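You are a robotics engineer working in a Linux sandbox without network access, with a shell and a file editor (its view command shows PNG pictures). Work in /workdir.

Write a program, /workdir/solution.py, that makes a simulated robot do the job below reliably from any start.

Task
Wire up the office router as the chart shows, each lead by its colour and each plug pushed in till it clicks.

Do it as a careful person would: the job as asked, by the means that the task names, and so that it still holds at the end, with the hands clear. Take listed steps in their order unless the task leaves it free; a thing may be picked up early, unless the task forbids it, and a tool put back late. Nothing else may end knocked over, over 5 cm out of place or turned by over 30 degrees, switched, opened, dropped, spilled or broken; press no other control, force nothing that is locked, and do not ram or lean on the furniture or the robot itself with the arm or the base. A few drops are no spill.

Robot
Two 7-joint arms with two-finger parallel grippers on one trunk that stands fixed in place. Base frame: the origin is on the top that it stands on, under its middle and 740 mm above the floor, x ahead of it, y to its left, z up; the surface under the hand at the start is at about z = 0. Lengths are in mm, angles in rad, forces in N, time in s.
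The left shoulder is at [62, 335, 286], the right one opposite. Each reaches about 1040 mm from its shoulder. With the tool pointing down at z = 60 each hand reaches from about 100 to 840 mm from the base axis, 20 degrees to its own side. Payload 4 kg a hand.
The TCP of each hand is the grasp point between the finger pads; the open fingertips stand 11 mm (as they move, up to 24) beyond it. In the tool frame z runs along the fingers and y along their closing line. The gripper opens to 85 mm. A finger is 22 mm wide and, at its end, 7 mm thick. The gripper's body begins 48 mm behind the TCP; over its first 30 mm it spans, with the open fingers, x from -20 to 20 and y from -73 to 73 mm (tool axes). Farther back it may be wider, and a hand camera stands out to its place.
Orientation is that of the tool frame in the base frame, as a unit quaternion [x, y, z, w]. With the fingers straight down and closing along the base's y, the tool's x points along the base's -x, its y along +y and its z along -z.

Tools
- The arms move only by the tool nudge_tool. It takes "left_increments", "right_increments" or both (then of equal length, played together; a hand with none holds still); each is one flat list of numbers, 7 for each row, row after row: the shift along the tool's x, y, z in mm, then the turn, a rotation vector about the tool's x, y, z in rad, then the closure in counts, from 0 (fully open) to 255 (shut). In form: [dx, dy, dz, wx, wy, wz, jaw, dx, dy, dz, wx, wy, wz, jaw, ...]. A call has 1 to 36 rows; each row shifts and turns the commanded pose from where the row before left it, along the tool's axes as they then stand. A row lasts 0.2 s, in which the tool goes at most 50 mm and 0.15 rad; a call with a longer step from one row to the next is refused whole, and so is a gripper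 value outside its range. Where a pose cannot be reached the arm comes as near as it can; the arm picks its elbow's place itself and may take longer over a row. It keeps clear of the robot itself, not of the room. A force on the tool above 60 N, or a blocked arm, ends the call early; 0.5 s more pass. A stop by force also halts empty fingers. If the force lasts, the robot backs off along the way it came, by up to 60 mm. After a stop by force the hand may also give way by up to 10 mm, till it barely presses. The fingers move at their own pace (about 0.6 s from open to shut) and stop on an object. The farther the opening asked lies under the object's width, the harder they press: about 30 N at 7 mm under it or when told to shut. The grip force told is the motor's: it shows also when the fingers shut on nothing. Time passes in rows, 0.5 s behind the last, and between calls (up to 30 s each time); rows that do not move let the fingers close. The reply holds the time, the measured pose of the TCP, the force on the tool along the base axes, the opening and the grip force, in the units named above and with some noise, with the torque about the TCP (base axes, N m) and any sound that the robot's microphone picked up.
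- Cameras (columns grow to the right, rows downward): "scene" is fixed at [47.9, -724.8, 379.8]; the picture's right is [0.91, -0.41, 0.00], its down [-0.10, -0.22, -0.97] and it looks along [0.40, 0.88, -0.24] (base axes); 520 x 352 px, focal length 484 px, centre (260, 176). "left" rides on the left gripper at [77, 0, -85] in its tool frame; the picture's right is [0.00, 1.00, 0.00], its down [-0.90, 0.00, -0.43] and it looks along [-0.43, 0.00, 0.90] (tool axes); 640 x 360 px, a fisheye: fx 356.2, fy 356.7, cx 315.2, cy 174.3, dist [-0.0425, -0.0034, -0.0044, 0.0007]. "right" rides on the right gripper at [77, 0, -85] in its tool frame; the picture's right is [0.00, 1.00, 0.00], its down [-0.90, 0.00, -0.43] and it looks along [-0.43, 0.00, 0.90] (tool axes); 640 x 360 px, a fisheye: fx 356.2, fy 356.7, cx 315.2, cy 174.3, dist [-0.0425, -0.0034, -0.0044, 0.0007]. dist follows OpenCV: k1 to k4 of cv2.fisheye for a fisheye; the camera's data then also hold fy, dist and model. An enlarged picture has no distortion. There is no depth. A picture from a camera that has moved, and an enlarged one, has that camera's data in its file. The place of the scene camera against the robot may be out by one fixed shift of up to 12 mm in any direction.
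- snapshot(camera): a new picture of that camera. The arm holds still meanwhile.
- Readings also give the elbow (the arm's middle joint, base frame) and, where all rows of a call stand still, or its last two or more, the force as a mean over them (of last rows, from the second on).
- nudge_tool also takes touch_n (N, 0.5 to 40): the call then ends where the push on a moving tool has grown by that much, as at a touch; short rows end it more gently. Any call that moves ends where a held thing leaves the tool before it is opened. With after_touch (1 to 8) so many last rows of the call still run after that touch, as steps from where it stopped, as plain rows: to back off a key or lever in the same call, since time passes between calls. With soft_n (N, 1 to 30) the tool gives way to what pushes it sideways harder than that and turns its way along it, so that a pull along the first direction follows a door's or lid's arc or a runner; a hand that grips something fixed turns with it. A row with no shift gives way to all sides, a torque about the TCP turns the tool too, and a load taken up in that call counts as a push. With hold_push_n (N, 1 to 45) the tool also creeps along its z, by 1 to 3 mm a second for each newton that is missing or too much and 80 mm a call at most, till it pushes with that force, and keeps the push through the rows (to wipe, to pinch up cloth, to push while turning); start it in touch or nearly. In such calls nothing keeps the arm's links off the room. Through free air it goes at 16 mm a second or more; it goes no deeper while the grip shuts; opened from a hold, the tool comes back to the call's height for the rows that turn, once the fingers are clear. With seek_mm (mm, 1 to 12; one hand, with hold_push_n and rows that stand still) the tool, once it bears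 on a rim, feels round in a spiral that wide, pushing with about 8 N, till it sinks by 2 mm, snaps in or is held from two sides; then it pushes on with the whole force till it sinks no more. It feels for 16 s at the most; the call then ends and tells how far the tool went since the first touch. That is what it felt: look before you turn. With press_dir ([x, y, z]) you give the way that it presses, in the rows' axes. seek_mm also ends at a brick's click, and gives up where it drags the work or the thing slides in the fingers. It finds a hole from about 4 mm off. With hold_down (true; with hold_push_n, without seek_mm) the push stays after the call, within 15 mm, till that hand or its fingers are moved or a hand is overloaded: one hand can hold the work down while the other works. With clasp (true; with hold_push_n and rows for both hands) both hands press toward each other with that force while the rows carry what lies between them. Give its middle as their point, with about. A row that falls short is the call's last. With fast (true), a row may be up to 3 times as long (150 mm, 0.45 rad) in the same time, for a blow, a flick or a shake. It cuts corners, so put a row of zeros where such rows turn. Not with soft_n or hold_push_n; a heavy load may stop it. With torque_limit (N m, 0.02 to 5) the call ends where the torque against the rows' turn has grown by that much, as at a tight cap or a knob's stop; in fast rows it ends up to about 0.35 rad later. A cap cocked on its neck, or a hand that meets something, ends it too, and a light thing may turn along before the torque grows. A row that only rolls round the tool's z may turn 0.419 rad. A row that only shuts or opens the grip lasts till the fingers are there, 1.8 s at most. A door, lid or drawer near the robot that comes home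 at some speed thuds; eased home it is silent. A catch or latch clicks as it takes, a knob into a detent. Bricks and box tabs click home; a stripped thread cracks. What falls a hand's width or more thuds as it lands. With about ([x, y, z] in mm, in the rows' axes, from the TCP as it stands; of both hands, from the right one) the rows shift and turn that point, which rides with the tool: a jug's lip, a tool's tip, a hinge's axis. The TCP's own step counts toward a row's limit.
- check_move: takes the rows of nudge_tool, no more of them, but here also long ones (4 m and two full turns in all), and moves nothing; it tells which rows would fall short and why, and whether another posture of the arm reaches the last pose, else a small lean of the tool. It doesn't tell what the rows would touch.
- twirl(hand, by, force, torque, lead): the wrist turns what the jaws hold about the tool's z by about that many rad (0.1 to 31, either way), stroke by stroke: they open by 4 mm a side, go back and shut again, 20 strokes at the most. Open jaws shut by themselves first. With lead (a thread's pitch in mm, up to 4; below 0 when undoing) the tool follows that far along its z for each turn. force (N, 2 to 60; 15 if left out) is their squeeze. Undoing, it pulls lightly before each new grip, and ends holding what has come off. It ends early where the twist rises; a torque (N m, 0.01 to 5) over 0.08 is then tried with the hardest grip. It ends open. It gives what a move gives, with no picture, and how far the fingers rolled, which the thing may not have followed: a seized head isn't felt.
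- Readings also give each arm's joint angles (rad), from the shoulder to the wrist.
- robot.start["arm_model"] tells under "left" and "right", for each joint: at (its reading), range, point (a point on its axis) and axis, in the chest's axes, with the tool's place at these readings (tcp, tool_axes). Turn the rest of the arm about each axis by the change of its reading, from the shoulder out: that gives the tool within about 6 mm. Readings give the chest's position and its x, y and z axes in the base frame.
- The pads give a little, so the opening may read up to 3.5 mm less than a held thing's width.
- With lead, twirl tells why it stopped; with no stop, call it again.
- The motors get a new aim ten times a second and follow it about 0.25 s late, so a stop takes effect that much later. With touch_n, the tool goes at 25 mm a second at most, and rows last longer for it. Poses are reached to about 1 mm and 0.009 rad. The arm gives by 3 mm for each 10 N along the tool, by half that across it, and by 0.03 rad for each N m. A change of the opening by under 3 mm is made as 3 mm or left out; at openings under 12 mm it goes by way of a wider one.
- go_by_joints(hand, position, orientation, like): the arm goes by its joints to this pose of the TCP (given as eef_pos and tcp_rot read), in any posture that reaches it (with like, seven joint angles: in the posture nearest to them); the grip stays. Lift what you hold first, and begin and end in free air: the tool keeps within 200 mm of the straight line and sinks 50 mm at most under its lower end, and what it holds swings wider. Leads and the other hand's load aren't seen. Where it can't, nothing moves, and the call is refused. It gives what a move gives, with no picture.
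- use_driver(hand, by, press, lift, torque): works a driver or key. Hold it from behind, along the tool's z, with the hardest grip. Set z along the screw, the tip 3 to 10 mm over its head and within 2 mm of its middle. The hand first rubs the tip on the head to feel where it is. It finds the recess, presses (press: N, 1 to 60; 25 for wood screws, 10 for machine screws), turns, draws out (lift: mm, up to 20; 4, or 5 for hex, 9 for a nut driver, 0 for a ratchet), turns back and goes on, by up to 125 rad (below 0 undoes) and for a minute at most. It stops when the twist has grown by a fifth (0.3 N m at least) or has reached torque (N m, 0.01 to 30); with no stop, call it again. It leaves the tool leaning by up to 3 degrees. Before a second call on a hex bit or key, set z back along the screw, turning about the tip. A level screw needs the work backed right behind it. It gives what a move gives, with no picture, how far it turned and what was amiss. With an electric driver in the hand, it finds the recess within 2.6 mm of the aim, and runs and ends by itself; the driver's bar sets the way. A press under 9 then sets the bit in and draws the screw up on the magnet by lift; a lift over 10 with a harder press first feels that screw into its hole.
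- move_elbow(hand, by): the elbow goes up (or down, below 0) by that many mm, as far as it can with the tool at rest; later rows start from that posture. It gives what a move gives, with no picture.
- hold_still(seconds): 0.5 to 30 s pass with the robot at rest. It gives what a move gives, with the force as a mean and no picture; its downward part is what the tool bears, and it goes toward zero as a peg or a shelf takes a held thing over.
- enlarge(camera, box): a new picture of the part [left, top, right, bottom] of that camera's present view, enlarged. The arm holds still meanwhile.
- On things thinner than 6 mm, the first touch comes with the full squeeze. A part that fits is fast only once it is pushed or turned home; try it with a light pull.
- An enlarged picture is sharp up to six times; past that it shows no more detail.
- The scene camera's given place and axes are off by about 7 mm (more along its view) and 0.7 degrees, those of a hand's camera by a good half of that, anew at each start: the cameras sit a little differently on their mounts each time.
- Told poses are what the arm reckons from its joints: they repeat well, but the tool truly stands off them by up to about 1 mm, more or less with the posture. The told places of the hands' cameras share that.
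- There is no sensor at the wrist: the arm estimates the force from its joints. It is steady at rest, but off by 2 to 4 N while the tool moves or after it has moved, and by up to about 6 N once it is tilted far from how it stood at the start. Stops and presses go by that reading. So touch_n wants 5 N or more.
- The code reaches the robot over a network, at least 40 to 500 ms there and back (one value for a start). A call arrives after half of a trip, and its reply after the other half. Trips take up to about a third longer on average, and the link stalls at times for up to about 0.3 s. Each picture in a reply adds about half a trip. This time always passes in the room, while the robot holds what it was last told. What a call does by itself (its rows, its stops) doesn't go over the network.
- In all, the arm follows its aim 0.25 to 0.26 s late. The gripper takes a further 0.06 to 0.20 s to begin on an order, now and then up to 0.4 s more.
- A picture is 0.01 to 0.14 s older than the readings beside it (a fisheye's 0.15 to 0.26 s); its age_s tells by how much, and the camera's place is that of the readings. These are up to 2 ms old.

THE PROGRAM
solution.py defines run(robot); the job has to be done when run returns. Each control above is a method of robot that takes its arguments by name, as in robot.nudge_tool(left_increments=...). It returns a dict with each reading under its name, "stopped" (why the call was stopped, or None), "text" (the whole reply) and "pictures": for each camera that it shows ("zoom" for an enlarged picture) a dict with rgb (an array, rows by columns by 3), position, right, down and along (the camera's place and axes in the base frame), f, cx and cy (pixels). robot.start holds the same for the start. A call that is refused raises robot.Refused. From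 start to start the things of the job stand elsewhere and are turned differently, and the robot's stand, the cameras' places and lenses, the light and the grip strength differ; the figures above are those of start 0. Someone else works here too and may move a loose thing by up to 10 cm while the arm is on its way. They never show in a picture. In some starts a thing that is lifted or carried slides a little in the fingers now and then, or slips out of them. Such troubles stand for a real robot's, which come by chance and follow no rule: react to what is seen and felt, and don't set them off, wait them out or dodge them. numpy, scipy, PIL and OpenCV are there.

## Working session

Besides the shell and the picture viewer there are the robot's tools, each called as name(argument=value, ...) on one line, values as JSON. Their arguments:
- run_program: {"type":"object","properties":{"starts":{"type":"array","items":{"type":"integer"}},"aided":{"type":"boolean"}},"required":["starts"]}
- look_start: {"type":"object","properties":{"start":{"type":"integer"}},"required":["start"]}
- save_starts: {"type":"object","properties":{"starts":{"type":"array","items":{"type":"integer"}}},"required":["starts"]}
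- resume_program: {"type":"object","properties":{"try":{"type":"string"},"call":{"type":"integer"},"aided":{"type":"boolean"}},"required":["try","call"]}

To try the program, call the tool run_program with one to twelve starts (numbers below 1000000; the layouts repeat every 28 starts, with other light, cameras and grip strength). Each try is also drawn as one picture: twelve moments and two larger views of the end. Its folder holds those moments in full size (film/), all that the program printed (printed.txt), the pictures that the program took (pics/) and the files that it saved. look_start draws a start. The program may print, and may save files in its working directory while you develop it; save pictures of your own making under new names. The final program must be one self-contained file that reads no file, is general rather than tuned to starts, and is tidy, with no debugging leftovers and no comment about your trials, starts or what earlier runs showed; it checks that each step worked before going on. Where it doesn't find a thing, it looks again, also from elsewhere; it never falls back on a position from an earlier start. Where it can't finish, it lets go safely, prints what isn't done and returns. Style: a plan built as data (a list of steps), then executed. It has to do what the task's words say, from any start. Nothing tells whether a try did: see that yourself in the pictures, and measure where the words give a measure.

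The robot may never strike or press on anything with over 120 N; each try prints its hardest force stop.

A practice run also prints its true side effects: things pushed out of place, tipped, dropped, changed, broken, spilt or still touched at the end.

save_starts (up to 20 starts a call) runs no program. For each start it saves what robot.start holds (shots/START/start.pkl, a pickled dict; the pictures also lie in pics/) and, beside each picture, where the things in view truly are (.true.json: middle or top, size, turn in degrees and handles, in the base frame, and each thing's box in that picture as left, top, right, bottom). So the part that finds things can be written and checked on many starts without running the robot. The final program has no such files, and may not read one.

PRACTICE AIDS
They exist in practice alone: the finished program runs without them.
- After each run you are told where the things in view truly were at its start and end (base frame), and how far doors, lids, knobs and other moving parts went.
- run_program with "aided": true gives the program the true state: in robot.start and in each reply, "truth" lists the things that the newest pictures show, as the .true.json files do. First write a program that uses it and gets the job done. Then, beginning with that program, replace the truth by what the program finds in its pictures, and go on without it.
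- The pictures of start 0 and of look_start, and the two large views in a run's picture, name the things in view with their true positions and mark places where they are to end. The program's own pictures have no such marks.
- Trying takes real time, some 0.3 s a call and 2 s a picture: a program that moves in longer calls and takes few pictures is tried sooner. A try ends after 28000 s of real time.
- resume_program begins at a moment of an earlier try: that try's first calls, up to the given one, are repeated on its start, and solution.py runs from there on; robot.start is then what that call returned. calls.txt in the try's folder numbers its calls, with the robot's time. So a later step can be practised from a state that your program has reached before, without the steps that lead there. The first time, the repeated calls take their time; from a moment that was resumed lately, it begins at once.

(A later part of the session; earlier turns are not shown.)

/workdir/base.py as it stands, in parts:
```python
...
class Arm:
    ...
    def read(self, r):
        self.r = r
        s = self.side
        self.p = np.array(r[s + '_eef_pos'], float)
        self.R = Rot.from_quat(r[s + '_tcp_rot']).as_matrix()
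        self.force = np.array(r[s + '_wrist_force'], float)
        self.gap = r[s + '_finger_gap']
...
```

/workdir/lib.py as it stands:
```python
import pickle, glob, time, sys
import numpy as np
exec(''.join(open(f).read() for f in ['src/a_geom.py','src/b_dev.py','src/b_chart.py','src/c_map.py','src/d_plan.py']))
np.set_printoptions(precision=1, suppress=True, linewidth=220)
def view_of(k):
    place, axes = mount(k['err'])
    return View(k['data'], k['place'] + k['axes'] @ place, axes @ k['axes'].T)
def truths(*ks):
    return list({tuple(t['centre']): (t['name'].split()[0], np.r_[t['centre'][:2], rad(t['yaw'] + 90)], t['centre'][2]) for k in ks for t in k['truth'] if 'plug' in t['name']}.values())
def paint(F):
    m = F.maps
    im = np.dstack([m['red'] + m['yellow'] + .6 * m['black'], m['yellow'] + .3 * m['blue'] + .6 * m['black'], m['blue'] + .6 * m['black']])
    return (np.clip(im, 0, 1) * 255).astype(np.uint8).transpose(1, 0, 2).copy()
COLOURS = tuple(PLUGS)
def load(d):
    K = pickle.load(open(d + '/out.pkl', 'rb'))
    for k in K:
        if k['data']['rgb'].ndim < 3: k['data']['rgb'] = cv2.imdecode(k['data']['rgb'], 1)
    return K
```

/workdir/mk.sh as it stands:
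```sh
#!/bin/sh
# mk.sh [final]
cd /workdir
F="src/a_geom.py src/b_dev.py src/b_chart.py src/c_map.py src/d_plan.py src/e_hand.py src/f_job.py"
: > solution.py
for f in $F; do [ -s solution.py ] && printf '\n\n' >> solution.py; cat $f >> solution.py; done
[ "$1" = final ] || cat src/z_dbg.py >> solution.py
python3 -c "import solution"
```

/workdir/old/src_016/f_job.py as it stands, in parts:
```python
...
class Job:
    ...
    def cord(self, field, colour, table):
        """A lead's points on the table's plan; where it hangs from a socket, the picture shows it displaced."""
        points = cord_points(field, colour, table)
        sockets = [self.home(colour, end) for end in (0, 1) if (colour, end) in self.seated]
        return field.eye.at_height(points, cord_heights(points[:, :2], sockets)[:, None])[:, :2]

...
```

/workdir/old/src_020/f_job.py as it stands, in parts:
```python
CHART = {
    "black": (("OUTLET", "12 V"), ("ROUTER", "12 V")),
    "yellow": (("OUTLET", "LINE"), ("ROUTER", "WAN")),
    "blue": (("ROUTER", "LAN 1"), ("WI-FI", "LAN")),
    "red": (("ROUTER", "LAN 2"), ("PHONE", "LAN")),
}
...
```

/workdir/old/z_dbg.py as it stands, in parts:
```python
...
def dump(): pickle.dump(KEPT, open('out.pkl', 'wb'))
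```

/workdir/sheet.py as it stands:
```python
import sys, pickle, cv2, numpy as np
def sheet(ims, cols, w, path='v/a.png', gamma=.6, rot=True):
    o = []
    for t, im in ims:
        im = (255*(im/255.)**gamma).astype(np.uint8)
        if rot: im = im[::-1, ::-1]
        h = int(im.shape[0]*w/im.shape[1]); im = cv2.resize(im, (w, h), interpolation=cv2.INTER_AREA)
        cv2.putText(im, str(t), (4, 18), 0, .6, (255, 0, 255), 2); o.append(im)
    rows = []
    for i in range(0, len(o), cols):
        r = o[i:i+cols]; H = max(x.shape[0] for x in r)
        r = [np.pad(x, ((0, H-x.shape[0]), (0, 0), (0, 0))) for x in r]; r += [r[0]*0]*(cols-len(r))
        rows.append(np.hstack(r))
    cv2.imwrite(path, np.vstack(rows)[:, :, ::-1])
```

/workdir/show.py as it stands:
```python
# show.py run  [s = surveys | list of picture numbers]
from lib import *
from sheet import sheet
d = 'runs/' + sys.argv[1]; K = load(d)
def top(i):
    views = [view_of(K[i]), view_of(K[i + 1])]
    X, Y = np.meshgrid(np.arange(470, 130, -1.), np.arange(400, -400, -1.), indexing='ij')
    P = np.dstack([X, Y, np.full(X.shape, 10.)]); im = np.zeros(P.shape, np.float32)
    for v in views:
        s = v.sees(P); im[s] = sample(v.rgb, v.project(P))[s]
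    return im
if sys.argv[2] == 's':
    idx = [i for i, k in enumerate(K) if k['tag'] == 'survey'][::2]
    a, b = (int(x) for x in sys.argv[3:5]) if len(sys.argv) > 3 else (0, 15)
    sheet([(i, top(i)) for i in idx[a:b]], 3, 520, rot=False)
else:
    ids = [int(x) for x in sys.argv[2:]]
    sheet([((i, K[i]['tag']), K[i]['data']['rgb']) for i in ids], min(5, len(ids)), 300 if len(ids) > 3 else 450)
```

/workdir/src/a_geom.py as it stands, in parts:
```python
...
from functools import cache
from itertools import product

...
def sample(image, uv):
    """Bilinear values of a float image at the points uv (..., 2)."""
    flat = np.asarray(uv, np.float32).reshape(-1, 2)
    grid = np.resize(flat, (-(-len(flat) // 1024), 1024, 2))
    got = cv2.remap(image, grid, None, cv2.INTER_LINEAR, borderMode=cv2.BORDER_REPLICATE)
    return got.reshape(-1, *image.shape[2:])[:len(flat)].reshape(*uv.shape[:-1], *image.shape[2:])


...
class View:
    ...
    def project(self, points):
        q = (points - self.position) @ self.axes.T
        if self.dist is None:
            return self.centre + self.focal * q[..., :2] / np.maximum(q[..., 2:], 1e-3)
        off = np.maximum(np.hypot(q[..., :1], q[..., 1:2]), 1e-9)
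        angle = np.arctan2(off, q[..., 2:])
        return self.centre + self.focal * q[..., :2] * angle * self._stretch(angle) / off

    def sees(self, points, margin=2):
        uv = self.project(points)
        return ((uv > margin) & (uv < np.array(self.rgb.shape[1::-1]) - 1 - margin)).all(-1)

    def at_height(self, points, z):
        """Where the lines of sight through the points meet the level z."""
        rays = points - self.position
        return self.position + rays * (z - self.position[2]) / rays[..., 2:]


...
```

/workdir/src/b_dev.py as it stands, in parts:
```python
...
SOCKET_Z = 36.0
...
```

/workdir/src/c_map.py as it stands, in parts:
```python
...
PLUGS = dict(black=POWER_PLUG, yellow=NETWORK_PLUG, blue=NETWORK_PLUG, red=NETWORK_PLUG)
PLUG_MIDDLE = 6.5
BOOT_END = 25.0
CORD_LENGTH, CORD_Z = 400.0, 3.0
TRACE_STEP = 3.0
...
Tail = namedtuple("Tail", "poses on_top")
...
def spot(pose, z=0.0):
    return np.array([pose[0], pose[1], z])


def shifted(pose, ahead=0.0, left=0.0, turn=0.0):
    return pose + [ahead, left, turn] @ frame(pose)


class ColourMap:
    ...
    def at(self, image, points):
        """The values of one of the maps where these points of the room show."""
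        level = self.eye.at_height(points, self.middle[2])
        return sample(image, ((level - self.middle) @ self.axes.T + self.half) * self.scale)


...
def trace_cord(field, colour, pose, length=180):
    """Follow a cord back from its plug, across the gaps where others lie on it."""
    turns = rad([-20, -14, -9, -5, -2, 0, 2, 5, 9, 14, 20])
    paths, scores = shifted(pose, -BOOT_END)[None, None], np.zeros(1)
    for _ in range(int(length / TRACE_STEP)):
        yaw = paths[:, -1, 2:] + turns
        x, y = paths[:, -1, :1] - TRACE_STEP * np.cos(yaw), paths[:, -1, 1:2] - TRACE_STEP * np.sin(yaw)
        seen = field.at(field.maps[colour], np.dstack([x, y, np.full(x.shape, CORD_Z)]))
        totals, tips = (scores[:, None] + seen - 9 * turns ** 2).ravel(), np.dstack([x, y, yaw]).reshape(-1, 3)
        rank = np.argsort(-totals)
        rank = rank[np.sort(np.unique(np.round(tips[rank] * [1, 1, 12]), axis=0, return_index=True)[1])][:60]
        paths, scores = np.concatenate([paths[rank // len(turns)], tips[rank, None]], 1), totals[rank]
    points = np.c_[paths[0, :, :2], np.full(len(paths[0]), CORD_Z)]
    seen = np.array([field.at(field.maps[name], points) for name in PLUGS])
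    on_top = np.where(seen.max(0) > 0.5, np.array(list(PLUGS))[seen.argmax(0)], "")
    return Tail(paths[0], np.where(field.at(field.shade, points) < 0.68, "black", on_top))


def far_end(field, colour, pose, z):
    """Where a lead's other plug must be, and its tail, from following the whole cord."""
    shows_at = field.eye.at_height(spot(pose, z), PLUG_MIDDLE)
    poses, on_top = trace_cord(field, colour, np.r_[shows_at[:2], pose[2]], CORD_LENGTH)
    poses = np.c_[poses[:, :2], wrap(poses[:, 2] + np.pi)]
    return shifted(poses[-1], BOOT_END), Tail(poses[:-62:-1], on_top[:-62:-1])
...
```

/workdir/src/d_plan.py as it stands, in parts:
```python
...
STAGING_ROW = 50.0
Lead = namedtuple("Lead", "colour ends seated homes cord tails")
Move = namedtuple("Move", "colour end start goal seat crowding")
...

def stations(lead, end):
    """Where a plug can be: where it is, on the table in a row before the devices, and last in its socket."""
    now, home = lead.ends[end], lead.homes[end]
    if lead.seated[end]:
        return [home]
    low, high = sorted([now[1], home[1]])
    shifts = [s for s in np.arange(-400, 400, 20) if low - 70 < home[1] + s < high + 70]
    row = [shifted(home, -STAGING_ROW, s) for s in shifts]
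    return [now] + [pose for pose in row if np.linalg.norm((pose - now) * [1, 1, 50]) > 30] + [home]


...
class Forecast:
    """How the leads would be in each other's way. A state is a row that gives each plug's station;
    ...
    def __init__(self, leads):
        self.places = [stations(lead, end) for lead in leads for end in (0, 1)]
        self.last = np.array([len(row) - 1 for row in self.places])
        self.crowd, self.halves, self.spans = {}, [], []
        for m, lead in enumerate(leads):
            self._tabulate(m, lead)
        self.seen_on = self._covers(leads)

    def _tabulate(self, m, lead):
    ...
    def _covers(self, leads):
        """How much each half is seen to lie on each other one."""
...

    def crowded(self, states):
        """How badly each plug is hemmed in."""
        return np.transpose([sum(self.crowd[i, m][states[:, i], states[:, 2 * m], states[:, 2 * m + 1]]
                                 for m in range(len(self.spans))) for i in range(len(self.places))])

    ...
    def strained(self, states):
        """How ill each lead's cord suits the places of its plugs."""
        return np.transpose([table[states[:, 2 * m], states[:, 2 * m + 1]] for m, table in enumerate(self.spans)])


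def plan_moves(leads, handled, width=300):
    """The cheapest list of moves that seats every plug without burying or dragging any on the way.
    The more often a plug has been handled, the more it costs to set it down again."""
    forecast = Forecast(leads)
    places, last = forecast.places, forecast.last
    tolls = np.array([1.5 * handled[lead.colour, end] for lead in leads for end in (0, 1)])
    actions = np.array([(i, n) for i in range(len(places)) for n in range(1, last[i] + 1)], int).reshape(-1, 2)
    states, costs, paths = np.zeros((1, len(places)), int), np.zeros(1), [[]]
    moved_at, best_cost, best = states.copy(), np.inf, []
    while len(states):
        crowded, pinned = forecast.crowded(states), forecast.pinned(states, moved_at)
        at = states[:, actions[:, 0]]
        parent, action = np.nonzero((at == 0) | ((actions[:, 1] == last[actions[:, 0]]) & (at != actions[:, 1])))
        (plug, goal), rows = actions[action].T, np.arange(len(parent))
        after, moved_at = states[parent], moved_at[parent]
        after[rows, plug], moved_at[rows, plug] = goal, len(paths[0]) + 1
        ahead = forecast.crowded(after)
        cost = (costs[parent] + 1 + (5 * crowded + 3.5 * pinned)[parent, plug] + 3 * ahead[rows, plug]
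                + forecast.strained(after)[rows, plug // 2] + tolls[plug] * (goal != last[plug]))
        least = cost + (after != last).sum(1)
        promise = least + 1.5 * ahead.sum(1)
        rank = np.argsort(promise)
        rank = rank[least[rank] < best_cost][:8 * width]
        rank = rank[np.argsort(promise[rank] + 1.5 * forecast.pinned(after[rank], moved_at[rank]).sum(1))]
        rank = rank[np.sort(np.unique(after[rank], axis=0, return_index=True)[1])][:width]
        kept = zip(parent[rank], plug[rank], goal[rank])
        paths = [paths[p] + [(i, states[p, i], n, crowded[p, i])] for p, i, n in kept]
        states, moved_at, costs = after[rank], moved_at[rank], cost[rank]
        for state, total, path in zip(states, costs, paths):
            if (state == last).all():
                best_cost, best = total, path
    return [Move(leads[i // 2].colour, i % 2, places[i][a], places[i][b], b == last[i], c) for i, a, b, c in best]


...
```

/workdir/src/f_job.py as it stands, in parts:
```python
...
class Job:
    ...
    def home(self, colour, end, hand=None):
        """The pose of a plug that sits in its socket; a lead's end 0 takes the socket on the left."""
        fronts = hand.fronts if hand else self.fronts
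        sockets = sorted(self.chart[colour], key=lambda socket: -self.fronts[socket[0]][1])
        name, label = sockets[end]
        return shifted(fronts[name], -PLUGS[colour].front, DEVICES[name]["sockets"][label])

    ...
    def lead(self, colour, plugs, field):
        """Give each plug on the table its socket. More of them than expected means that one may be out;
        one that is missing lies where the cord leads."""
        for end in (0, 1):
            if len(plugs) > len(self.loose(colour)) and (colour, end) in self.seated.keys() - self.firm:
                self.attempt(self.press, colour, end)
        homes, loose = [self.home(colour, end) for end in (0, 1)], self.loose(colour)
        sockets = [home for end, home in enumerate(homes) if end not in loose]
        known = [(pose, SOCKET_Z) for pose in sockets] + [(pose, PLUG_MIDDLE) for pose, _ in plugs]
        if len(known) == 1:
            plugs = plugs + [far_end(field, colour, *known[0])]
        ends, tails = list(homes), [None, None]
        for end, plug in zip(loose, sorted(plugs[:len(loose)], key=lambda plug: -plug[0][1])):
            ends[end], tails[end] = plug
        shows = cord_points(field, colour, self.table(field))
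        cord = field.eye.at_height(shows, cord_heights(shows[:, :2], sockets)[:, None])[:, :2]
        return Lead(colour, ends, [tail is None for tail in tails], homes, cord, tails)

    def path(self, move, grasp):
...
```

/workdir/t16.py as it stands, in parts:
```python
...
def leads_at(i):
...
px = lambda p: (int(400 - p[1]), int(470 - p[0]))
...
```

```bash
cd /workdir; python3 brief.py -a '025_start292' | cut -c1-200 | awk 'NR<=48'; python3 brief.py '025_start294' | cut -c1-260; python3 show.py 025_start292 s 0 18
```

```text
== runs/025_start292
48 carries 4 presses
pick_up [(yellow0 [344.7 253.5 -32.8]->[382.8 316.4] stage 0.00), (right t13 r0 o22)] #38 i(0.10,0.00)
pick_up [(red1 [ 341.5 -146.1 -3.3]->[ 382.8 -130.2] stage 0.00), (right t0 r0 o22)] #58 i(-0.23,0.00)
pick_up [(yellow1 [283.7 162.2 -32.9]->[382.8 164.6] stage 0.00), (right t0 r0 o22)] #78 i(-0.23,0.00)
pick_up [(blue1 [ 287.2 -185.1 -13.9]->[ 383.2 -210. ] stage 0.00), (right t0 r0 o22)] #98 i(-0.57,0.00)
pick_up [(red1 [ 381.7 -130.3 -2.6]->[ 433.4 -290. ] SEAT 0.00), (right t13 r0 o22)] #118 i(0.43,0.00) i(0.43,0.00) t snap
pick_up [(blue0 [334.6 -64.2 8.8]->[ 383.7 -105.4] stage 0.16), (right t0 r0 o22)] #149 i(-0.57,0.00)
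pick_up [(black0 [320.3 104.4 51. ]->[431.9 242.5] SEAT 0.00), (right t0 r0 o22)] #169 i(0.27,0.00) i(-0.07,0.00) snap
pick_up #194 [(black1 [380.9 13.9 46.2]->[382.1 107.6] stage 1.77), (left t0 r0 o22)] t !! the fingers met something on their way down
tug #206 [(black1 [289.9 4.3 -76.2]->[213.7 83.7] stage 1.75), (right t0 r0 o22)]
pick_up [(blue0 [302.6 52.3 10.6]->[433.3 -5.2] SEAT 3.30), (right t0 r0 o22)] #224 t !! the fingers met something on their way down
tug [(blue0 [221.2 23.2 36.8]->[161.1 -21.7] stage 3.30), (right t0 r0 o22)] #234
pick_up [(yellow1 [382.4 164.6 -0.5]->[433.2 44.8] SEAT 0.00), (right t0 r0 o22)] #249 i(-0.23,0.00) i(-0.23,0.06) t snap
pick_up [(black1 [274.9 27.3 33.5]->[432.1 87.8] SEAT 2.08), (right t0 r0 o22)] #277 t !! the fingers met something on their way down
tug [(black1 [ 208.2 75.4 -102.9]->[175.9 180.6] stage 2.16), (right t0 r0 o22)] #290
pick_up #304 [(red0 [252.5 40.9 72.5]->[433.5 -48.2] SEAT 1.04), (left t0 r0 o22)] i(0.10,0.00) i(0.10,0.00) t snap
pick_up [(blue0 [258.8 75.3 -18.8]->[433.3 -5.2] SEAT 1.67), (left t0 r0 o22)] #335 t !! the fingers met something on their way down
tug [(blue0 [145.6 34.9 59.9]->[145.5 -75.1] stage 1.66), (left t0 r0 o30)] #345
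pick_up [(black1 [251.5 42.6 27.4]->[432.1 87.8] SEAT 1.72), (left t0 r0 o22)] #360 t !! the fingers met something on their way down
pick_up [(blue0 [243.1 22. -2.4]->[433.3 -5.2] SEAT 0.00), (left t0 r0 o22)] #370 t !! the fingers met something on their way down
pick_up [(blue1 [ 350.4 -138.7 6.6]->[ 433. -169.8] SEAT 0.01), (left t13 r0 o22)] #380 i(0.43,0.00) i(0.10,0.00) snap
pick_up [(yellow0 [384.1 307.5 44.9]->[432.8 196.5] SEAT 0.08), (left t0 r0 o22)] #408 i(0.10,0.00) i(0.10,0.00) t snap
pick_up [(blue0 [279.9 37. 16.4]->[433.3 -5.2] SEAT 1.78), (left t0 r0 o22)] #435 t !! the fingers met something on their way down
tug [(blue0 [205.7 -34.8 65.3]->[ 159.6 -134.7] stage 1.95), (left t0 r0 o22)] #445
pick_up [(black1 [268.5 24.7 86.6]->[432.1 87.8] SEAT 1.66), (left t0 r0 o22)] #460 t !! the fingers met something on their way down
tug !! no hand gets at the lead there #469
pick_up [(black1 [258.4 25. 96.9]->[432.1 87.8] SEAT 1.66), (left t0 r0 o22)] #474 t !! the fingers met something on their way down
tug [(black1 [258.9 -21.5 80.8]->[156.1 -60.6] stage 1.71), (left t0 r0 o14)] #484 t !! the fingers met something on their way down
pick_up [(black1 [256.8 28.3 100. ]->[432.1 87.8] SEAT 1.66), (left t0 r0 o22)] #493 i(1.27,0.00) i(1.27,0.00) t i(1.27,0.00) snap
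press [black, 0] #534
press [black, 1] #553
pick_up [(blue0 [395. 85.1 13.5]->[433.3 -5.2] SEAT 2.85), (left t0 r0 o22)] #571 i(0.10,0.07) POP i(None,0.17) !! the fingers hold a cord with the blue plug t
press [black, 0] #592
press [black, 1] #610 !! a black plug has come out
pick_up [(black1 [409.7 109.5 42.5]->[432.1 87.8] SEAT 0.01), (left t13 r0 o22)] #625 i(3.93,0.00) i(4.27,0.00) rock i(-7.73,0.00) !! the black plug slid in the fingers t
pick_up [(black1 [377.4 93.9 14.2]->[432.1 87.8] SEAT 0.13), (left t0 r0 o22)] #667 i(2.93,0.00) i(2.60,0.00) rock i(-7.07,0.00) !! the black plug slid in the fingers t
pick_up [(black1 [382.3 95.6 16.9]->[432.1 87.8] SEAT 0.10), (left t0 r0 o22)] #704 i(3.93,0.00) i(3.93,0.00) i(-6.40,0.00) !! the black plug slid in the fingers t
tug #739 [(black1 [245. 118.6 -70.5]->[208.2 222.2] stage 0.12), (right t0 r0 o50)] t
pick_up [(black1 [371.7 99.5 17.8]->[432.1 87.8] SEAT 0.25), (right t0 r0 o22)] #757 i(3.93,0.00) i(3.93,0.00) rock i(-6.40,0.00) !! the black plug slid in the fingers t
pick_up [(blue0 [388. -4.9 -7.7]->[433.3 -5.2] SEAT 0.27), (right t0 r0 o22)] #796 i(0.77,0.00) i(1.10,0.00) snap
pick_up [(black1 [381.7 96.5 18.5]->[432.1 87.8] SEAT 0.38), (right t0 r0 o22)] #821 i(4.60,0.00) i(2.27,0.07) !! the black plug slid in the fingers
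tug #842 chk [(black1 [246.5 140.8 -98.2]->[205.7 243. ] stage 0.33), (right t0 r0 o30)] t
pick_up [(black1 [379.8 135.4 37.3]->[432.1 87.8] SEAT 0.01), (right t0 r0 o22)] #859 i(3.27,0.00) i(3.27,0.00) rock i(-5.73,0.00) !! the black plug slid in the fingers t
pick_up [(black1 [382.6 95.5 18.7]->[432.1 87.8] SEAT 0.69), (right t0 r0 o22)] #896 i(7.27,0.00)
pick_up [(black1 [386.2 93.2 14.1]->[432.1 87.8] SEAT 0.63), (right t0 r0 o22)] #916 i(3.93,0.00) i(3.93,0.07) i(-7.73,0.00) !! the black plug slid in the fingers t
pick_up [(black1 [383.2 96. 16.1]->[432.1 87.8] SEAT 0.46), (right t0 r0 o22)] #956 i(5.93,0.00)
pick_up [(black1 [384.5 94.8 18.7]->[432.1 87.8] SEAT 0.42), (right t0 r0 o22)] #976 i(4.60,0.00) i(4.60,0.00) i(-5.40,0.00) !! the black plug slid in the fingers t
== runs/025_start294
16 carries 12 presses
pick_up [(blue0 [ 387.4 -124. -30.3]->[434.2 -4.7] SEAT 0.00), (right t0 r0 o22)] #102 i(-0.57,0.00) i(-0.90,0.01) t rock snap
pick_up [(black1 [379.5 -46.7 -48.8]->[433.1 88.3] SEAT 0.92), (right t0 r0 o22)] #338 i(-0.07,0.00) i(1.93,0.00) t i(1.60,0.00) t i(1.60,0.00) t i(1.60,0.00) t i(1.27,0.00) t i(1.27,0.00) t i(1.27,0.00) t !! the black plug did no
pick_up [(black1 [393.3 88.3 9.4]->[433.1 88.3] SEAT 0.34), (right t0 r0 o22)] #448 i(-0.73,0.00) i(-0.73,0.00) t i(-0.73,0.04) t i(-0.73,0.02) t rock snap
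pick_up [(red0 [426.9 -84.4 8.4]->[434.2 -47.7] SEAT 0.00), (left t24 r0 o22)] #610 i(1.77,0.00) i(1.43,0.00) t rock snap
```

View /workdir/v/a.png

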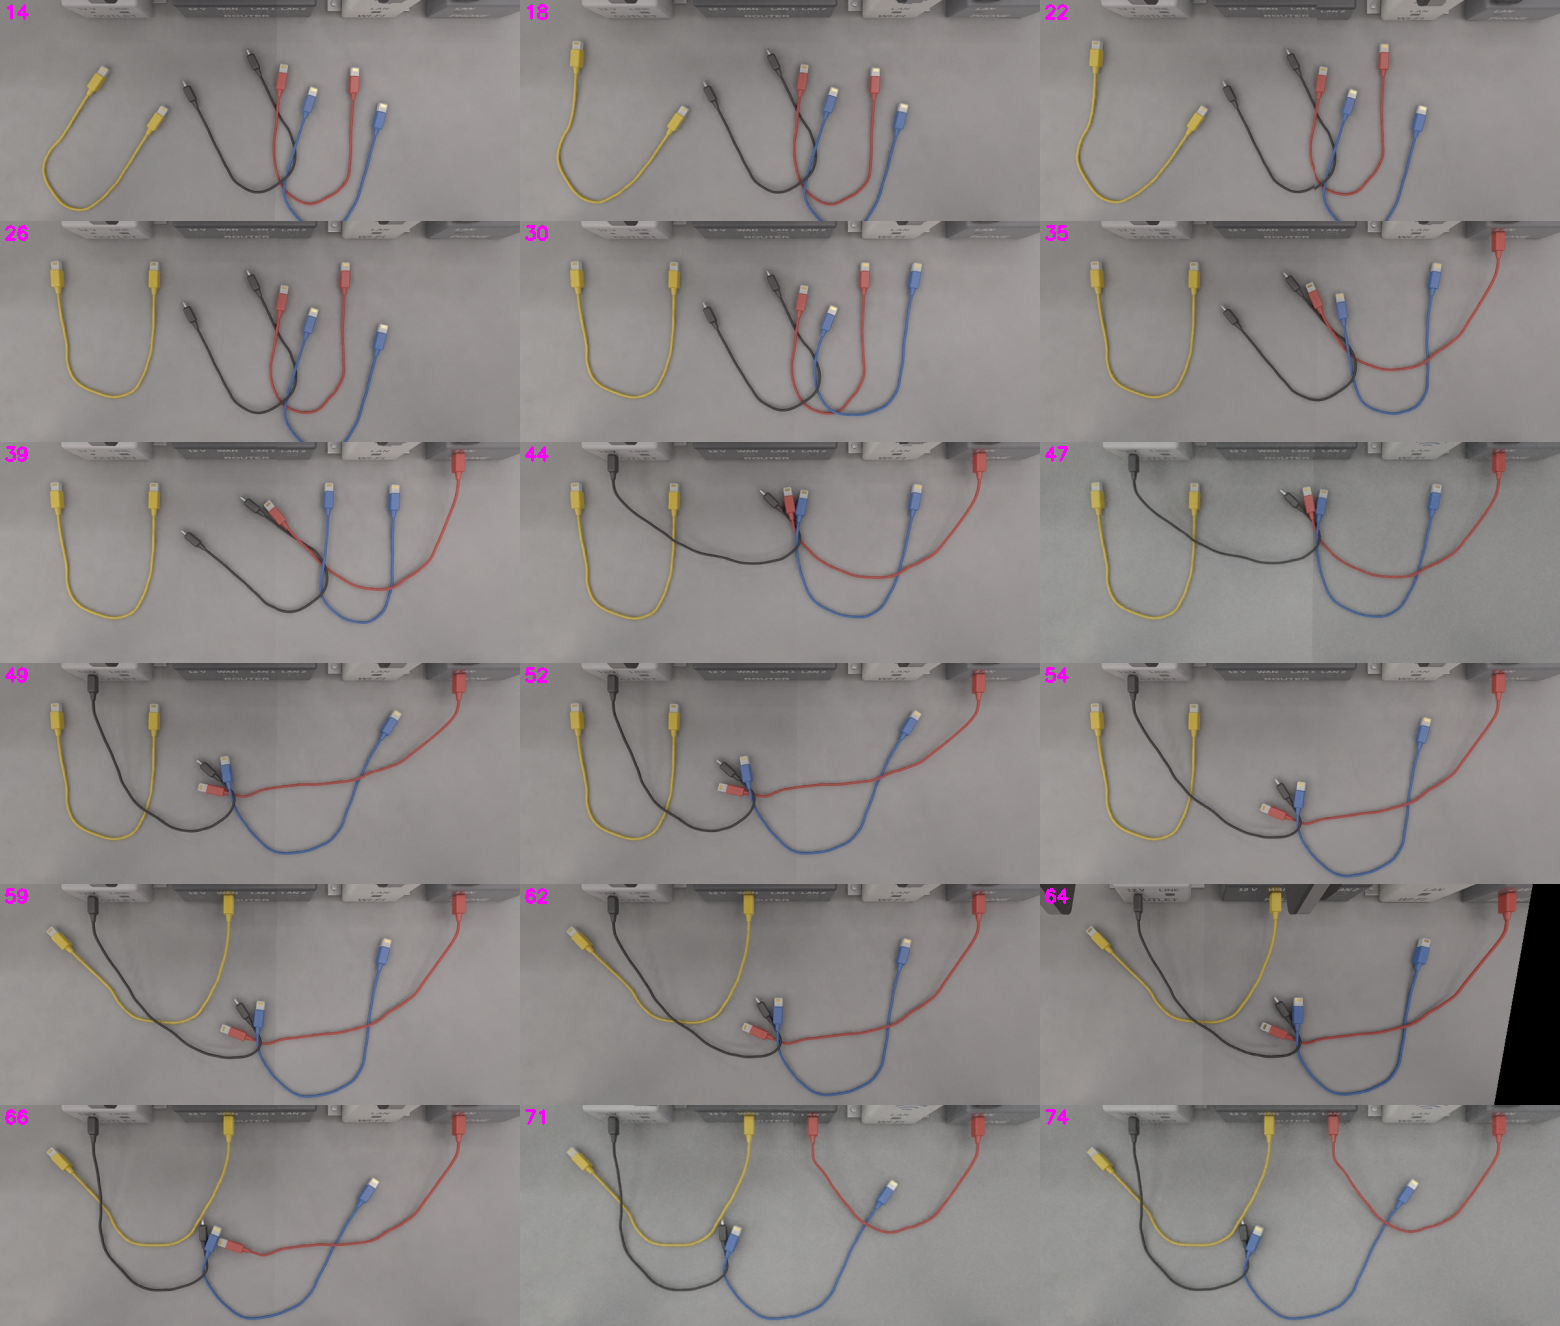

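```bash
cd /workdir; grep -n "T: .*" runs/025_start292/log.txt | grep -v "yel" | sed -n '28,44p' | cut -c1-100; python3 - <<'E'
from lib import *
from sheet import sheet
K = load('runs/025_start292')
S = [i for i, k in enumerate(K) if k['tag'] == 'survey'][::2]
def top(i):
    views = [view_of(K[i]), view_of(K[i + 1])]
    X, Y = np.meshgrid(np.arange(470, 170, -1.), np.arange(300, -200, -1.), indexing='ij')
    P = np.dstack([X, Y, np.full(X.shape, 10.)]); im = np.zeros(P.shape, np.float32)
    for v in views:
        s = v.sees(P); im[s] = sample(v.rgb, v.project(P))[s]
    return im
print(S)
sheet([(i, top(i)) for i in S[24:44:2] + S[-2:]], 4, 350, rot=False)
E
```

```text
751:  pic 99 T: bla(269,24,7,87,90) blu(273,0,18,44,104)
782:  pic 104 T: bla(259,24,7,98,90) blu(269,0,17,43,100)
817:  pic 109 T: bla(257,28,8,100,94) blu(269,2,16,41,106)
824:    pic 110 T: bla(257,28,8,99,95) blu(269,2,16,41,106)
836:      pic 111 T: bla(385,88,37,0,95)
855:      pic 112 T: bla(405,88,37,0,95)
926:  pic 115 T: blu(389,83,7,19,85)
933:    pic 116 T: blu(389,83,7,17,86)
945:      pic 117 T: blu(386,-5,32,0,68)
1006:  pic 120 T: bla(409,109,9,42,99)
1013:    pic 121 T: bla(409,109,9,43,99)
1025:      pic 122 T: bla(381,88,38,0,99)
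1055:      pic 123 T: bla(392,88,38,0,125)
1079:  pic 126 T: bla(377,93,9,10,104)
1086:    pic 127 T: bla(377,93,9,11,104)
1098:      pic 128 T: bla(382,88,39,0,103)
1121:      pic 129 T: bla(396,88,39,0,136)
[14, 18, 22, 26, 30, 35, 39, 44, 47, 49, 52, 54, 59, 62, 64, 66, 71, 74, 76, 79, 82, 87, 92, 95, 97, 100, 102, 105, 107, 113, 118, 124, 130, 136, 138, 144, 149, 154, 156, 162, 166, 172, 176, 182, 184, 188, 192, 196, 202, 206, 211, 213, 219, 223, 227, 233, 239, 241, 246, 250, 254]
```

View /workdir/v/a.png

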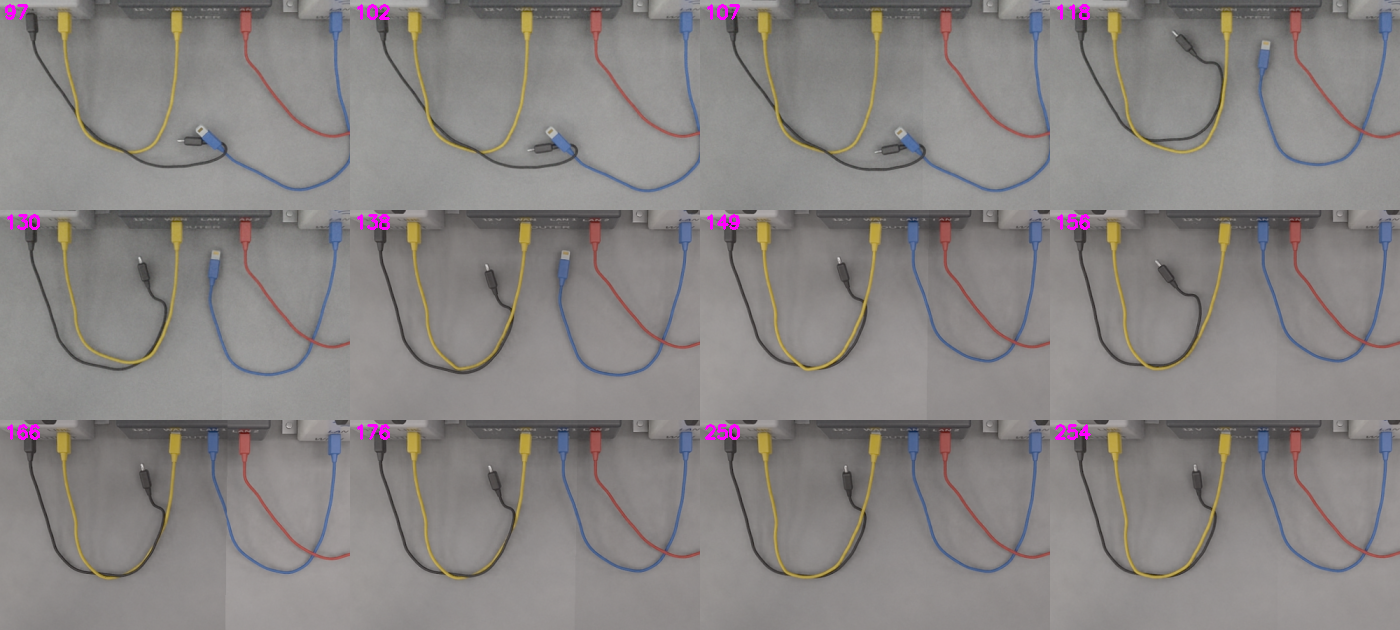

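```bash
cd /workdir; cp -r src old/src_025; cat t16.py
```

```text
# replan offline from the surveys of a run: t16.py RUN pic [pic ...]
import sys, re, time
from lib import load, view_of
from solution import *
import solution as S
from sheet import sheet
d = 'runs/' + sys.argv[1]; K = load(d)
class R:
    start = None; Refused = Exception
def job_at(i):
    job = Job.__new__(Job)
    T = [t for k in K[-8:] for t in k['truth'] if 'plug' in t['name'] and t['centre'][2] > 30]
    off = 0 if any(abs(t['centre'][1] - 293) < 3 or abs(t['centre'][1] + 240) < 3 for t in T) else -50
    job.fronts = {n: np.array([444.6, y + off, 0.]) for n, y in (('OUTLET', 270), ('ROUTER', 70), ('WI-FI', -120), ('PHONE', -270))}
    job.seated = {}; job.firm = set(); job.handled = Counter()
    for c in CHART:
        for e in 0, 1:
            h = job.home(c, e)
            if any(t['name'] == c + ' plug' and np.hypot(*(t['centre'][:2] - h[:2])) < 6 and t['centre'][2] > 30 for k in K[i:i + 2] for t in k['truth']): job.seated[c, e] = None; job.firm.add((c, e))
    return job
def leads_at(i):
    job = job_at(i)
    sides = [f[1] for f in job.fronts.values()]
    field = ColourMap([view_of(K[i]), view_of(K[i + 1])], (job.face - 150, (min(sides) + max(sides)) / 2, 0), 10, (330, int(np.ptp(sides)) + 340), 1)
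    out = []
    for c in CHART:
        known = [(p, trace_cord(field, c, p)) for s, p in find_plugs(field, c, job.table(field)) if s > 0.55 and shifted(p, 14)[0] < job.face - 2]
        out.append(job.lead(c, known[:2], field))
    return job, out
def top(i):
    views = [view_of(K[i]), view_of(K[i + 1])]
    X, Y = np.meshgrid(np.arange(470, 130, -1.), np.arange(400, -400, -1.), indexing='ij')
    P = np.dstack([X, Y, np.full(X.shape, 5.)]); im = np.zeros(P.shape, np.float32)
    for v in views:
        s = v.sees(P); im[s] = sample(v.rgb, v.project(P))[s]
    return np.ascontiguousarray(im.astype(np.uint8))
px = lambda p: (int(400 - p[1]), int(470 - p[0]))
if __name__ == '__main__':
    ims = []
    for i in map(int, [a for a in sys.argv[2:] if a != 'tug']):
        job, leads = leads_at(i); t = time.time()
        moves = plan_moves(leads, job.handled); F = Forecast(leads)
        print(i, '%.1fs' % (time.time() - t), 'on:', ['%s%d<%s%d %.1f' % (leads[a // 2].colour, a % 2, leads[b // 2].colour, b % 2, F.seen_on[a, b]) for a, b in zip(*np.nonzero(F.seen_on))])
        print('   ', ' '.join('%s%d%s' % (m.colour, m.end, '' if m.seat else '@%d' % m.goal[1]) for m in moves))
        im = top(i)
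        for l in leads:
            for e, tl in enumerate(l.tails):
                if tl:
                    cv2.circle(im, px(l.ends[e]), 9, (255, 0, 255), 1)
                    for p, c in zip(*tl):
                        if c != l.colour: cv2.circle(im, px(p), 1, (0, 255, 0) if c else (255, 255, 255), -1)
        if 'tug' in sys.argv and moves:
            t = time.time(); w = plan_tugs(leads, moves[0], job.face, [])
            print('    tug %.1fs' % (time.time() - t), [(round(c, 1), h[:2], e[:2], o) for c, h, e, o in w[:2]])
            for c, h, e, o in w[:1]:
                cv2.arrowedLine(im, px(h), px(e), (255, 0, 255), 1)
                for s in 1, -1: cv2.line(im, px(shifted(h, 11, s * (o / 2 + 3.5))), px(shifted(h, -11, s * (o / 2 + 3.5))), (0, 255, 255), 6)
        ims.append((i, im))
    sheet(ims, 2, 780, rot=False)
```

```bash
cd /workdir; python3 - <<'E'
def sub(p, *pairs):
    s = open(p).read()
    for a, b in pairs:
        assert s.count(a) == 1, (p, a, s.count(a))
        s = s.replace(a, b)
    open(p, 'w').write(s)
sub('src/c_map.py',
('''    points = np.c_[paths[0, :, :2], np.full(len(paths[0]), CORD_Z)]
    seen = np.array([field.at(field.maps[name], points) for name in PLUGS])
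    on_top = np.where(seen.max(0) > 0.5, np.array(list(PLUGS))[seen.argmax(0)], "")
    return Tail(paths[0], np.where(field.at(field.shade, points) < 0.68, "black", on_top))


def far_end(field, colour, pose, z):
    """Where a lead's other plug must be, and its tail, from following the whole cord."""
    shows_at = field.eye.at_height(spot(pose, z), PLUG_MIDDLE)
    poses, on_top = trace_cord(field, colour, np.r_[shows_at[:2], pose[2]], CORD_LENGTH)
''', '''    return tail_along(field, paths[0])


def tail_along(field, poses):
    points = np.c_[poses[:, :2], np.full(len(poses), CORD_Z)]
    seen = np.array([field.at(field.maps[name], points) for name in PLUGS])
    on_top = np.where(seen.max(0) > 0.5, np.array(list(PLUGS))[seen.argmax(0)], "")
    return Tail(poses, np.where(field.at(field.shade, points) < 0.68, "black", on_top))


def on_table(field, pose, z):
    """The pose on the table at which a plug at that height shows."""
    return np.r_[field.eye.at_height(spot(pose, z), PLUG_MIDDLE)[:2], pose[2]]


def whole_course(field, colour, ends):
    """A lead from the nose of one plug to that of the other, traced from both ends."""
    first, second = (np.vstack([[shifted(pose, ahead) for ahead in np.arange(20, -BOOT_END, -TRACE_STEP)],
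                                trace_cord(field, colour, pose, 0.6 * CORD_LENGTH).poses]) for pose in ends)
    apart = np.linalg.norm(first[:, None, :2] - second[:, :2], axis=2)
    apart[np.indices(apart.shape).sum(0) * TRACE_STEP < CORD_LENGTH] = np.inf
    a, b = np.unravel_index(apart.argmin(), apart.shape)
    return tail_along(field, np.vstack([first[:a], second[b::-1]]))


def far_end(field, colour, pose, z):
    """Where a lead's other plug must be, and its tail, from following the whole cord."""
    poses, on_top = trace_cord(field, colour, on_table(field, pose, z), CORD_LENGTH)
'''))
sub('src/f_job.py',
('''        return Lead(colour, ends, [tail is None for tail in tails], homes, cord, tails)
''', '''        course = whole_course(field, colour, [pose if tail else on_table(field, pose, SOCKET_Z)
                                              for pose, tail in zip(ends, tails)])
        return Lead(colour, ends, [tail is None for tail in tails], homes, cord, tails, course)
'''))
sub('src/d_plan.py',
('"colour ends seated homes cord tails")', '"colour ends seated homes cord tails course")'),
('''def stations(lead, end):''', '''def crossings(a, b):
    """Where two polylines cross: the piece of each, and 1 or -1 by the side from which it comes."""
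    def sides(line, points):
        return (np.diff(line).conj()[:, None] * (points - line[:-1, None])).imag > 0

    a, b = a[:, :2] @ [1, 1j], b[:, :2] @ [1, 1j]
    turn = np.diff(sides(a, b).astype(int))
    i, j = np.nonzero(turn * np.diff(sides(b, a).astype(int)).T)
    return zip(i, j, turn[i, j])


def overlaps(leads):
    """How often each lead passes over each other one; passing back over it takes one away."""
    over = np.zeros((len(leads),) * 2, np.int8)
    for (m, one), (n, other) in combinations(enumerate(leads), 2):
        for i, j, turn in crossings(one.course.poses, other.course.poses):
            shows = Counter([*one.course.on_top[i:i + 2], *other.course.on_top[j:j + 2]])
            if shows[one.colour] > shows[other.colour]:
                over[m, n] += turn
            else:
                over[n, m] -= turn
    return over


def hooked(over):
    """How many times each lead is hooked round others: it passes both over and under them."""
    return (np.minimum(np.abs(over), np.abs(over).swapaxes(-1, -2)) * (1 - np.eye(over.shape[-1]))).sum(-1)


def stations(lead, end, beyond):'''),
("if low - 70 < home[1] + s < high + 70]", "if low - beyond < home[1] + s < high + beyond]"),
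('''        self.places = [stations(lead, end) for lead in leads for end in (0, 1)]
''', '''        self.over = overlaps(leads)
        self.places = [stations(lead, end, 150 if hooks else 70)
                       for lead, hooks in zip(leads, hooked(self.over)) for end in (0, 1)]
'''),
('''        self.seen_on = self._covers(leads)
''', '''        self.seen_on, self.ahead_of = self._covers(leads), self._detours(leads)
'''),
('''    def crowded(self, states):''', '''    def _detours(self, leads):
        """The crossings that are still to come where a half runs round in front of a plug."""
        detours = np.zeros((len(self.places),) * 2)
        for (m, lead), (n, other), end in product(enumerate(leads), enumerate(leads), (0, 1)):
            nose = lead.course.poses[-end]
            way_ahead = np.array([nose + [300, 0, 0], nose])[::1 - 2 * end]
            for _, j, turn in crossings(way_ahead, other.course.poses) if m != n else []:
                detours[2 * m + end, 2 * n + 2 * j // len(other.course.poses)] += turn
        return detours - detours.T

    def turns(self, states, plugs):
        """In each state, how the cord behind a plug crosses each lead, but for a constant."""
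        rows, ways = np.arange(len(states)), np.resize([-1, 1], len(self.places))
        y = np.transpose([np.array(row)[states[:, i], 1] for i, row in enumerate(self.places)])
        turns = 0.5 * np.sign(y - y[rows, plugs, None]) * ways * ways[plugs, None]
        turns -= self.ahead_of[plugs] * (states + states[rows, plugs, None] == 0)
        return turns[:, ::2] + turns[:, 1::2]

    def crowded(self, states):'''),
('''    """The cheapest list of moves that seats every plug without burying or dragging any on the way.
    The more often''', '''    """The cheapest list of moves that seats every plug without burying, dragging or hooking any on the way.
    The more often'''),
('''    moved_at, best_cost, best = states.copy(), np.inf, []
''', '''    moved_at, over, best_cost, best = states.copy(), forecast.over[None] * 1.0, np.inf, []
'''),
('''        after, moved_at = states[parent], moved_at[parent]
        after[rows, plug], moved_at[rows, plug] = goal, len(paths[0]) + 1
        ahead = forecast.crowded(after)
        cost = (costs[parent] + 1 + (5 * crowded + 3.5 * pinned)[parent, plug] + 3 * ahead[rows, plug]
                + forecast.strained(after)[rows, plug // 2] + tolls[plug] * (goal != last[plug]))
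        least = cost + (after != last).sum(1)
        promise = least + 1.5 * ahead.sum(1)
''', '''        after, moved_at, over = states[parent], moved_at[parent], over[parent]
        after[rows, plug], moved_at[rows, plug] = goal, len(paths[0]) + 1
        over[rows, plug // 2] += forecast.turns(after, plug) - forecast.turns(states[parent], plug)
        ahead, hooks, left = forecast.crowded(after), hooked(over), (after != last).sum(1)
        cost = (costs[parent] + 1 + (5 * crowded + 3.5 * pinned)[parent, plug] + 3 * ahead[rows, plug]
                + (forecast.strained(after) + 1.5 * hooks)[rows, plug // 2] + tolls[plug] * (goal != last[plug])
                + 4 * hooks.sum(1) * (left == 0))
        least = cost + left
        promise = least + 1.5 * ahead.sum(1) + 5 * hooks.sum(1) * (left > 0)
'''),
('''np.unique(after[rank], axis=0, return_index=True)''', '''np.unique(np.c_[after, hooks][rank], axis=0, return_index=True)'''),
('''        states, moved_at, costs = after[rank], moved_at[rank], cost[rank]
''', '''        states, moved_at, over, costs = after[rank], moved_at[rank], over[rank], cost[rank]
'''),
('''            if (state == last).all():
''', '''            if (state == last).all() and total < best_cost:
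'''))
sub('src/a_geom.py', ("from itertools import product", "from itertools import combinations, product"))
s = open('t16.py').read()
s = s.replace("d = 'runs/' + sys.argv[1]; K = load(d)", "K = load('runs/' + sys.argv[1]) if __name__ == '__main__' else []\nCHART = {'black': [('OUTLET', '12 V'), ('ROUTER', '12 V')], 'yellow': [('OUTLET', 'LINE'), ('ROUTER', 'WAN')], 'blue': [('ROUTER', 'LAN 1'), ('WI-FI', 'LAN')], 'red': [('ROUTER', 'LAN 2'), ('PHONE', 'LAN')]}\ndef hk(o): return ' '.join('%s%s(%d,%d)' % ('KYBR'[m], 'KYBR'[n], o[m, n], o[n, m]) for m in range(4) for n in range(m + 1, 4) if o[m, n] or o[n, m])")
s = s.replace("job.seated = {};", "job.chart = CHART; job.seated = {};")
s = s.replace("'on:', ['%s%d<%s%d %.1f' % (leads[a // 2].colour, a % 2, leads[b // 2].colour, b % 2, F.seen_on[a, b]) for a, b in zip(*np.nonzero(F.seen_on))])", "hk(F.over), 'detours', [(int(a), int(b), int(F.ahead_of[a, b])) for a, b in zip(*np.nonzero(F.ahead_of)) if a < b])")
s = s.replace("                    for p, c in zip(*tl):\n                        if c != l.colour: cv2.circle(im, px(p), 1, (0, 255, 0) if c else (255, 255, 255), -1)\n", "            for p, c in zip(*l.course):\n                if c != l.colour: cv2.circle(im, px(p), 1, (0, 255, 0) if c else (255, 255, 255), -1)\n")
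open('t16.py', 'w').write(s)
E
./mk.sh; cat > t22.py <<'E'
# perceived crossings over the surveys of runs, with a check of their consistency; caches the leads
import sys, glob, pickle, os, t16
from t16 import *
for d in [d for p in sys.argv[1:] for d in sorted(glob.glob('runs/' + p))]:
    t16.K[:] = load(d); K = t16.K
    S = [i for i, k in enumerate(K) if k['tag'] == 'survey'][::2]
    S = [i for i in S if abs(K[i]['place'][2] - 410) < 5][:14]
    out, keep = [], []
    for i in S:
        job, leads = leads_at(i); keep.append((i, leads))
        F = Forecast.__new__(Forecast); F.over = overlaps(leads); F.places = [[l.ends[e]] for l in leads for e in (0, 1)]; F.ahead_of = F._detours(leads)
        T = F.turns(np.zeros((8, 8), int), np.arange(8)); T = T[::2] + T[1::2]; np.fill_diagonal(T, 0)
        out.append(hk(F.over * (np.minimum(abs(F.over), abs(F.over.T)) > 0)) + ('?' if (T != F.over - F.over.T).any() else '') or '-')
    pickle.dump(keep, open(d + '/leads.pkl', 'wb'))
    print(d[5:], '|'.join(out))
E
python3 t16.py 025_start292 14 30 35 44; python3 t22.py '025_*'
```

```text
14 8.9s KB(-1,-1) KR(-1,-1) BR(1,0) detours []
    red0@92 black1@-12 blue0 red1@-170 yellow0@317 blue1@-250 yellow1@225 blue1 black0@163 yellow1 black0 yellow0 black1 red0 red1
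30 7.5s KB(-1,-1) KR(-1,-1) BR(1,0) detours []
    red0@72 black1@-12 blue0 blue1@-270 black0@223 black0 yellow0@357 yellow1@125 red1@-210 blue1 red0 red1 yellow1 black1 yellow0
35 5.6s KB(-1,-1) KR(-1,-1) BR(1,1) detours []
    yellow1@205 blue0@75 blue1@-130 yellow0@277 blue1 red0@-108 black1@-52 blue0 red0 black0@143 black1 yellow1 yellow0 black0
44 2.6s KY(1,0) KB(-1,-1) KR(-1,-1) BR(1,1) detours []
    yellow1@125 blue0@75 blue1@-130 blue1 black1@188 red0 blue0 yellow1 black1 yellow0
025_start288 -|-|-|KR(1,1)|KR(1,1)|KR(1,1)|KR(1,1)|KY(-2,-1)|KY(-2,-1)?|?|?|KY(-2,-1)?|KY(-2,-1)?|KY(-2,-1)?
025_start289 -|-|-|-|-|-|-|-|KY(1,1)|KY(1,1)|KY(1,1)|KY(1,1)|KY(1,2)|KY(1,2)
025_start290 -|-|-|-|-|-|-|-|-|-
025_start291 -|-|-|-|?|?|BR(1,1)?|BR(1,1)?|BR(1,1)?|BR(1,1)?|BR(1,1)|BR(1,1)|-|-
025_start292 KB(-1,-1) KR(-1,-1)|KB(-1,-1) KR(-1,-1)|KB(-1,-1) KR(-1,-1)|KB(-1,-1) KR(-1,-1)|KB(-1,-1) KR(-1,-1)|KB(-1,-1) KR(-1,-1) BR(1,1)|KB(-1,-1) BR(1,1)|KB(-1,-1) KR(-1,-1) BR(1,1)|KB(-1,-1) KR(-1,-1) BR(1,1)|KB(-1,-1) BR(1,1)|KB(-1,-1) BR(1,1)|KB(-1,-1) BR(1,1)|KB(-1,-1) BR(1,1)?|KB(-1,-1) BR(1,1)?
025_start294 -|-|-|-|-|-|-|-|-|-|-|-|-|KB(1,1)
025_start295 -|-|-|-|-|-|-|-|-|-|-|-|-
025_start301 -|-|?|-|-|?|?|?|-|-|-|-
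```

```bash
cd /workdir; cat > t23.py <<'E'
# draw cached leads: t23.py RUN:k ...   (k = index of the survey)
import sys, pickle, t16
from t16 import *
ims = []
for a in sys.argv[1:]:
    r, ks = a.split(':'); t16.K[:] = load('runs/' + r); C = pickle.load(open('runs/%s/leads.pkl' % r, 'rb'))
    for k in map(int, ks.split(',')):
        i, leads = C[k]; im = cv2.resize(top(i)[20:330, 100:700], None, fx=1.25, fy=1.25, interpolation=cv2.INTER_CUBIC)
        q = lambda p: (int((300 - p[1]) * 1.25), int((450 - p[0]) * 1.25))
        for l in leads:
            for p, c in zip(*l.course):
                if c != l.colour: cv2.circle(im, q(p), 1, (0, 255, 0) if c else (255, 255, 255), -1)
        ims.append(('%s:%d %s' % (r[-3:], k, hk(overlaps(leads))), im))
sheet(ims, 2, 750, rot=False)
E
python3 t23.py 025_start289:8,12 025_start291:4,7,11,12
```

```text
(no output)
```

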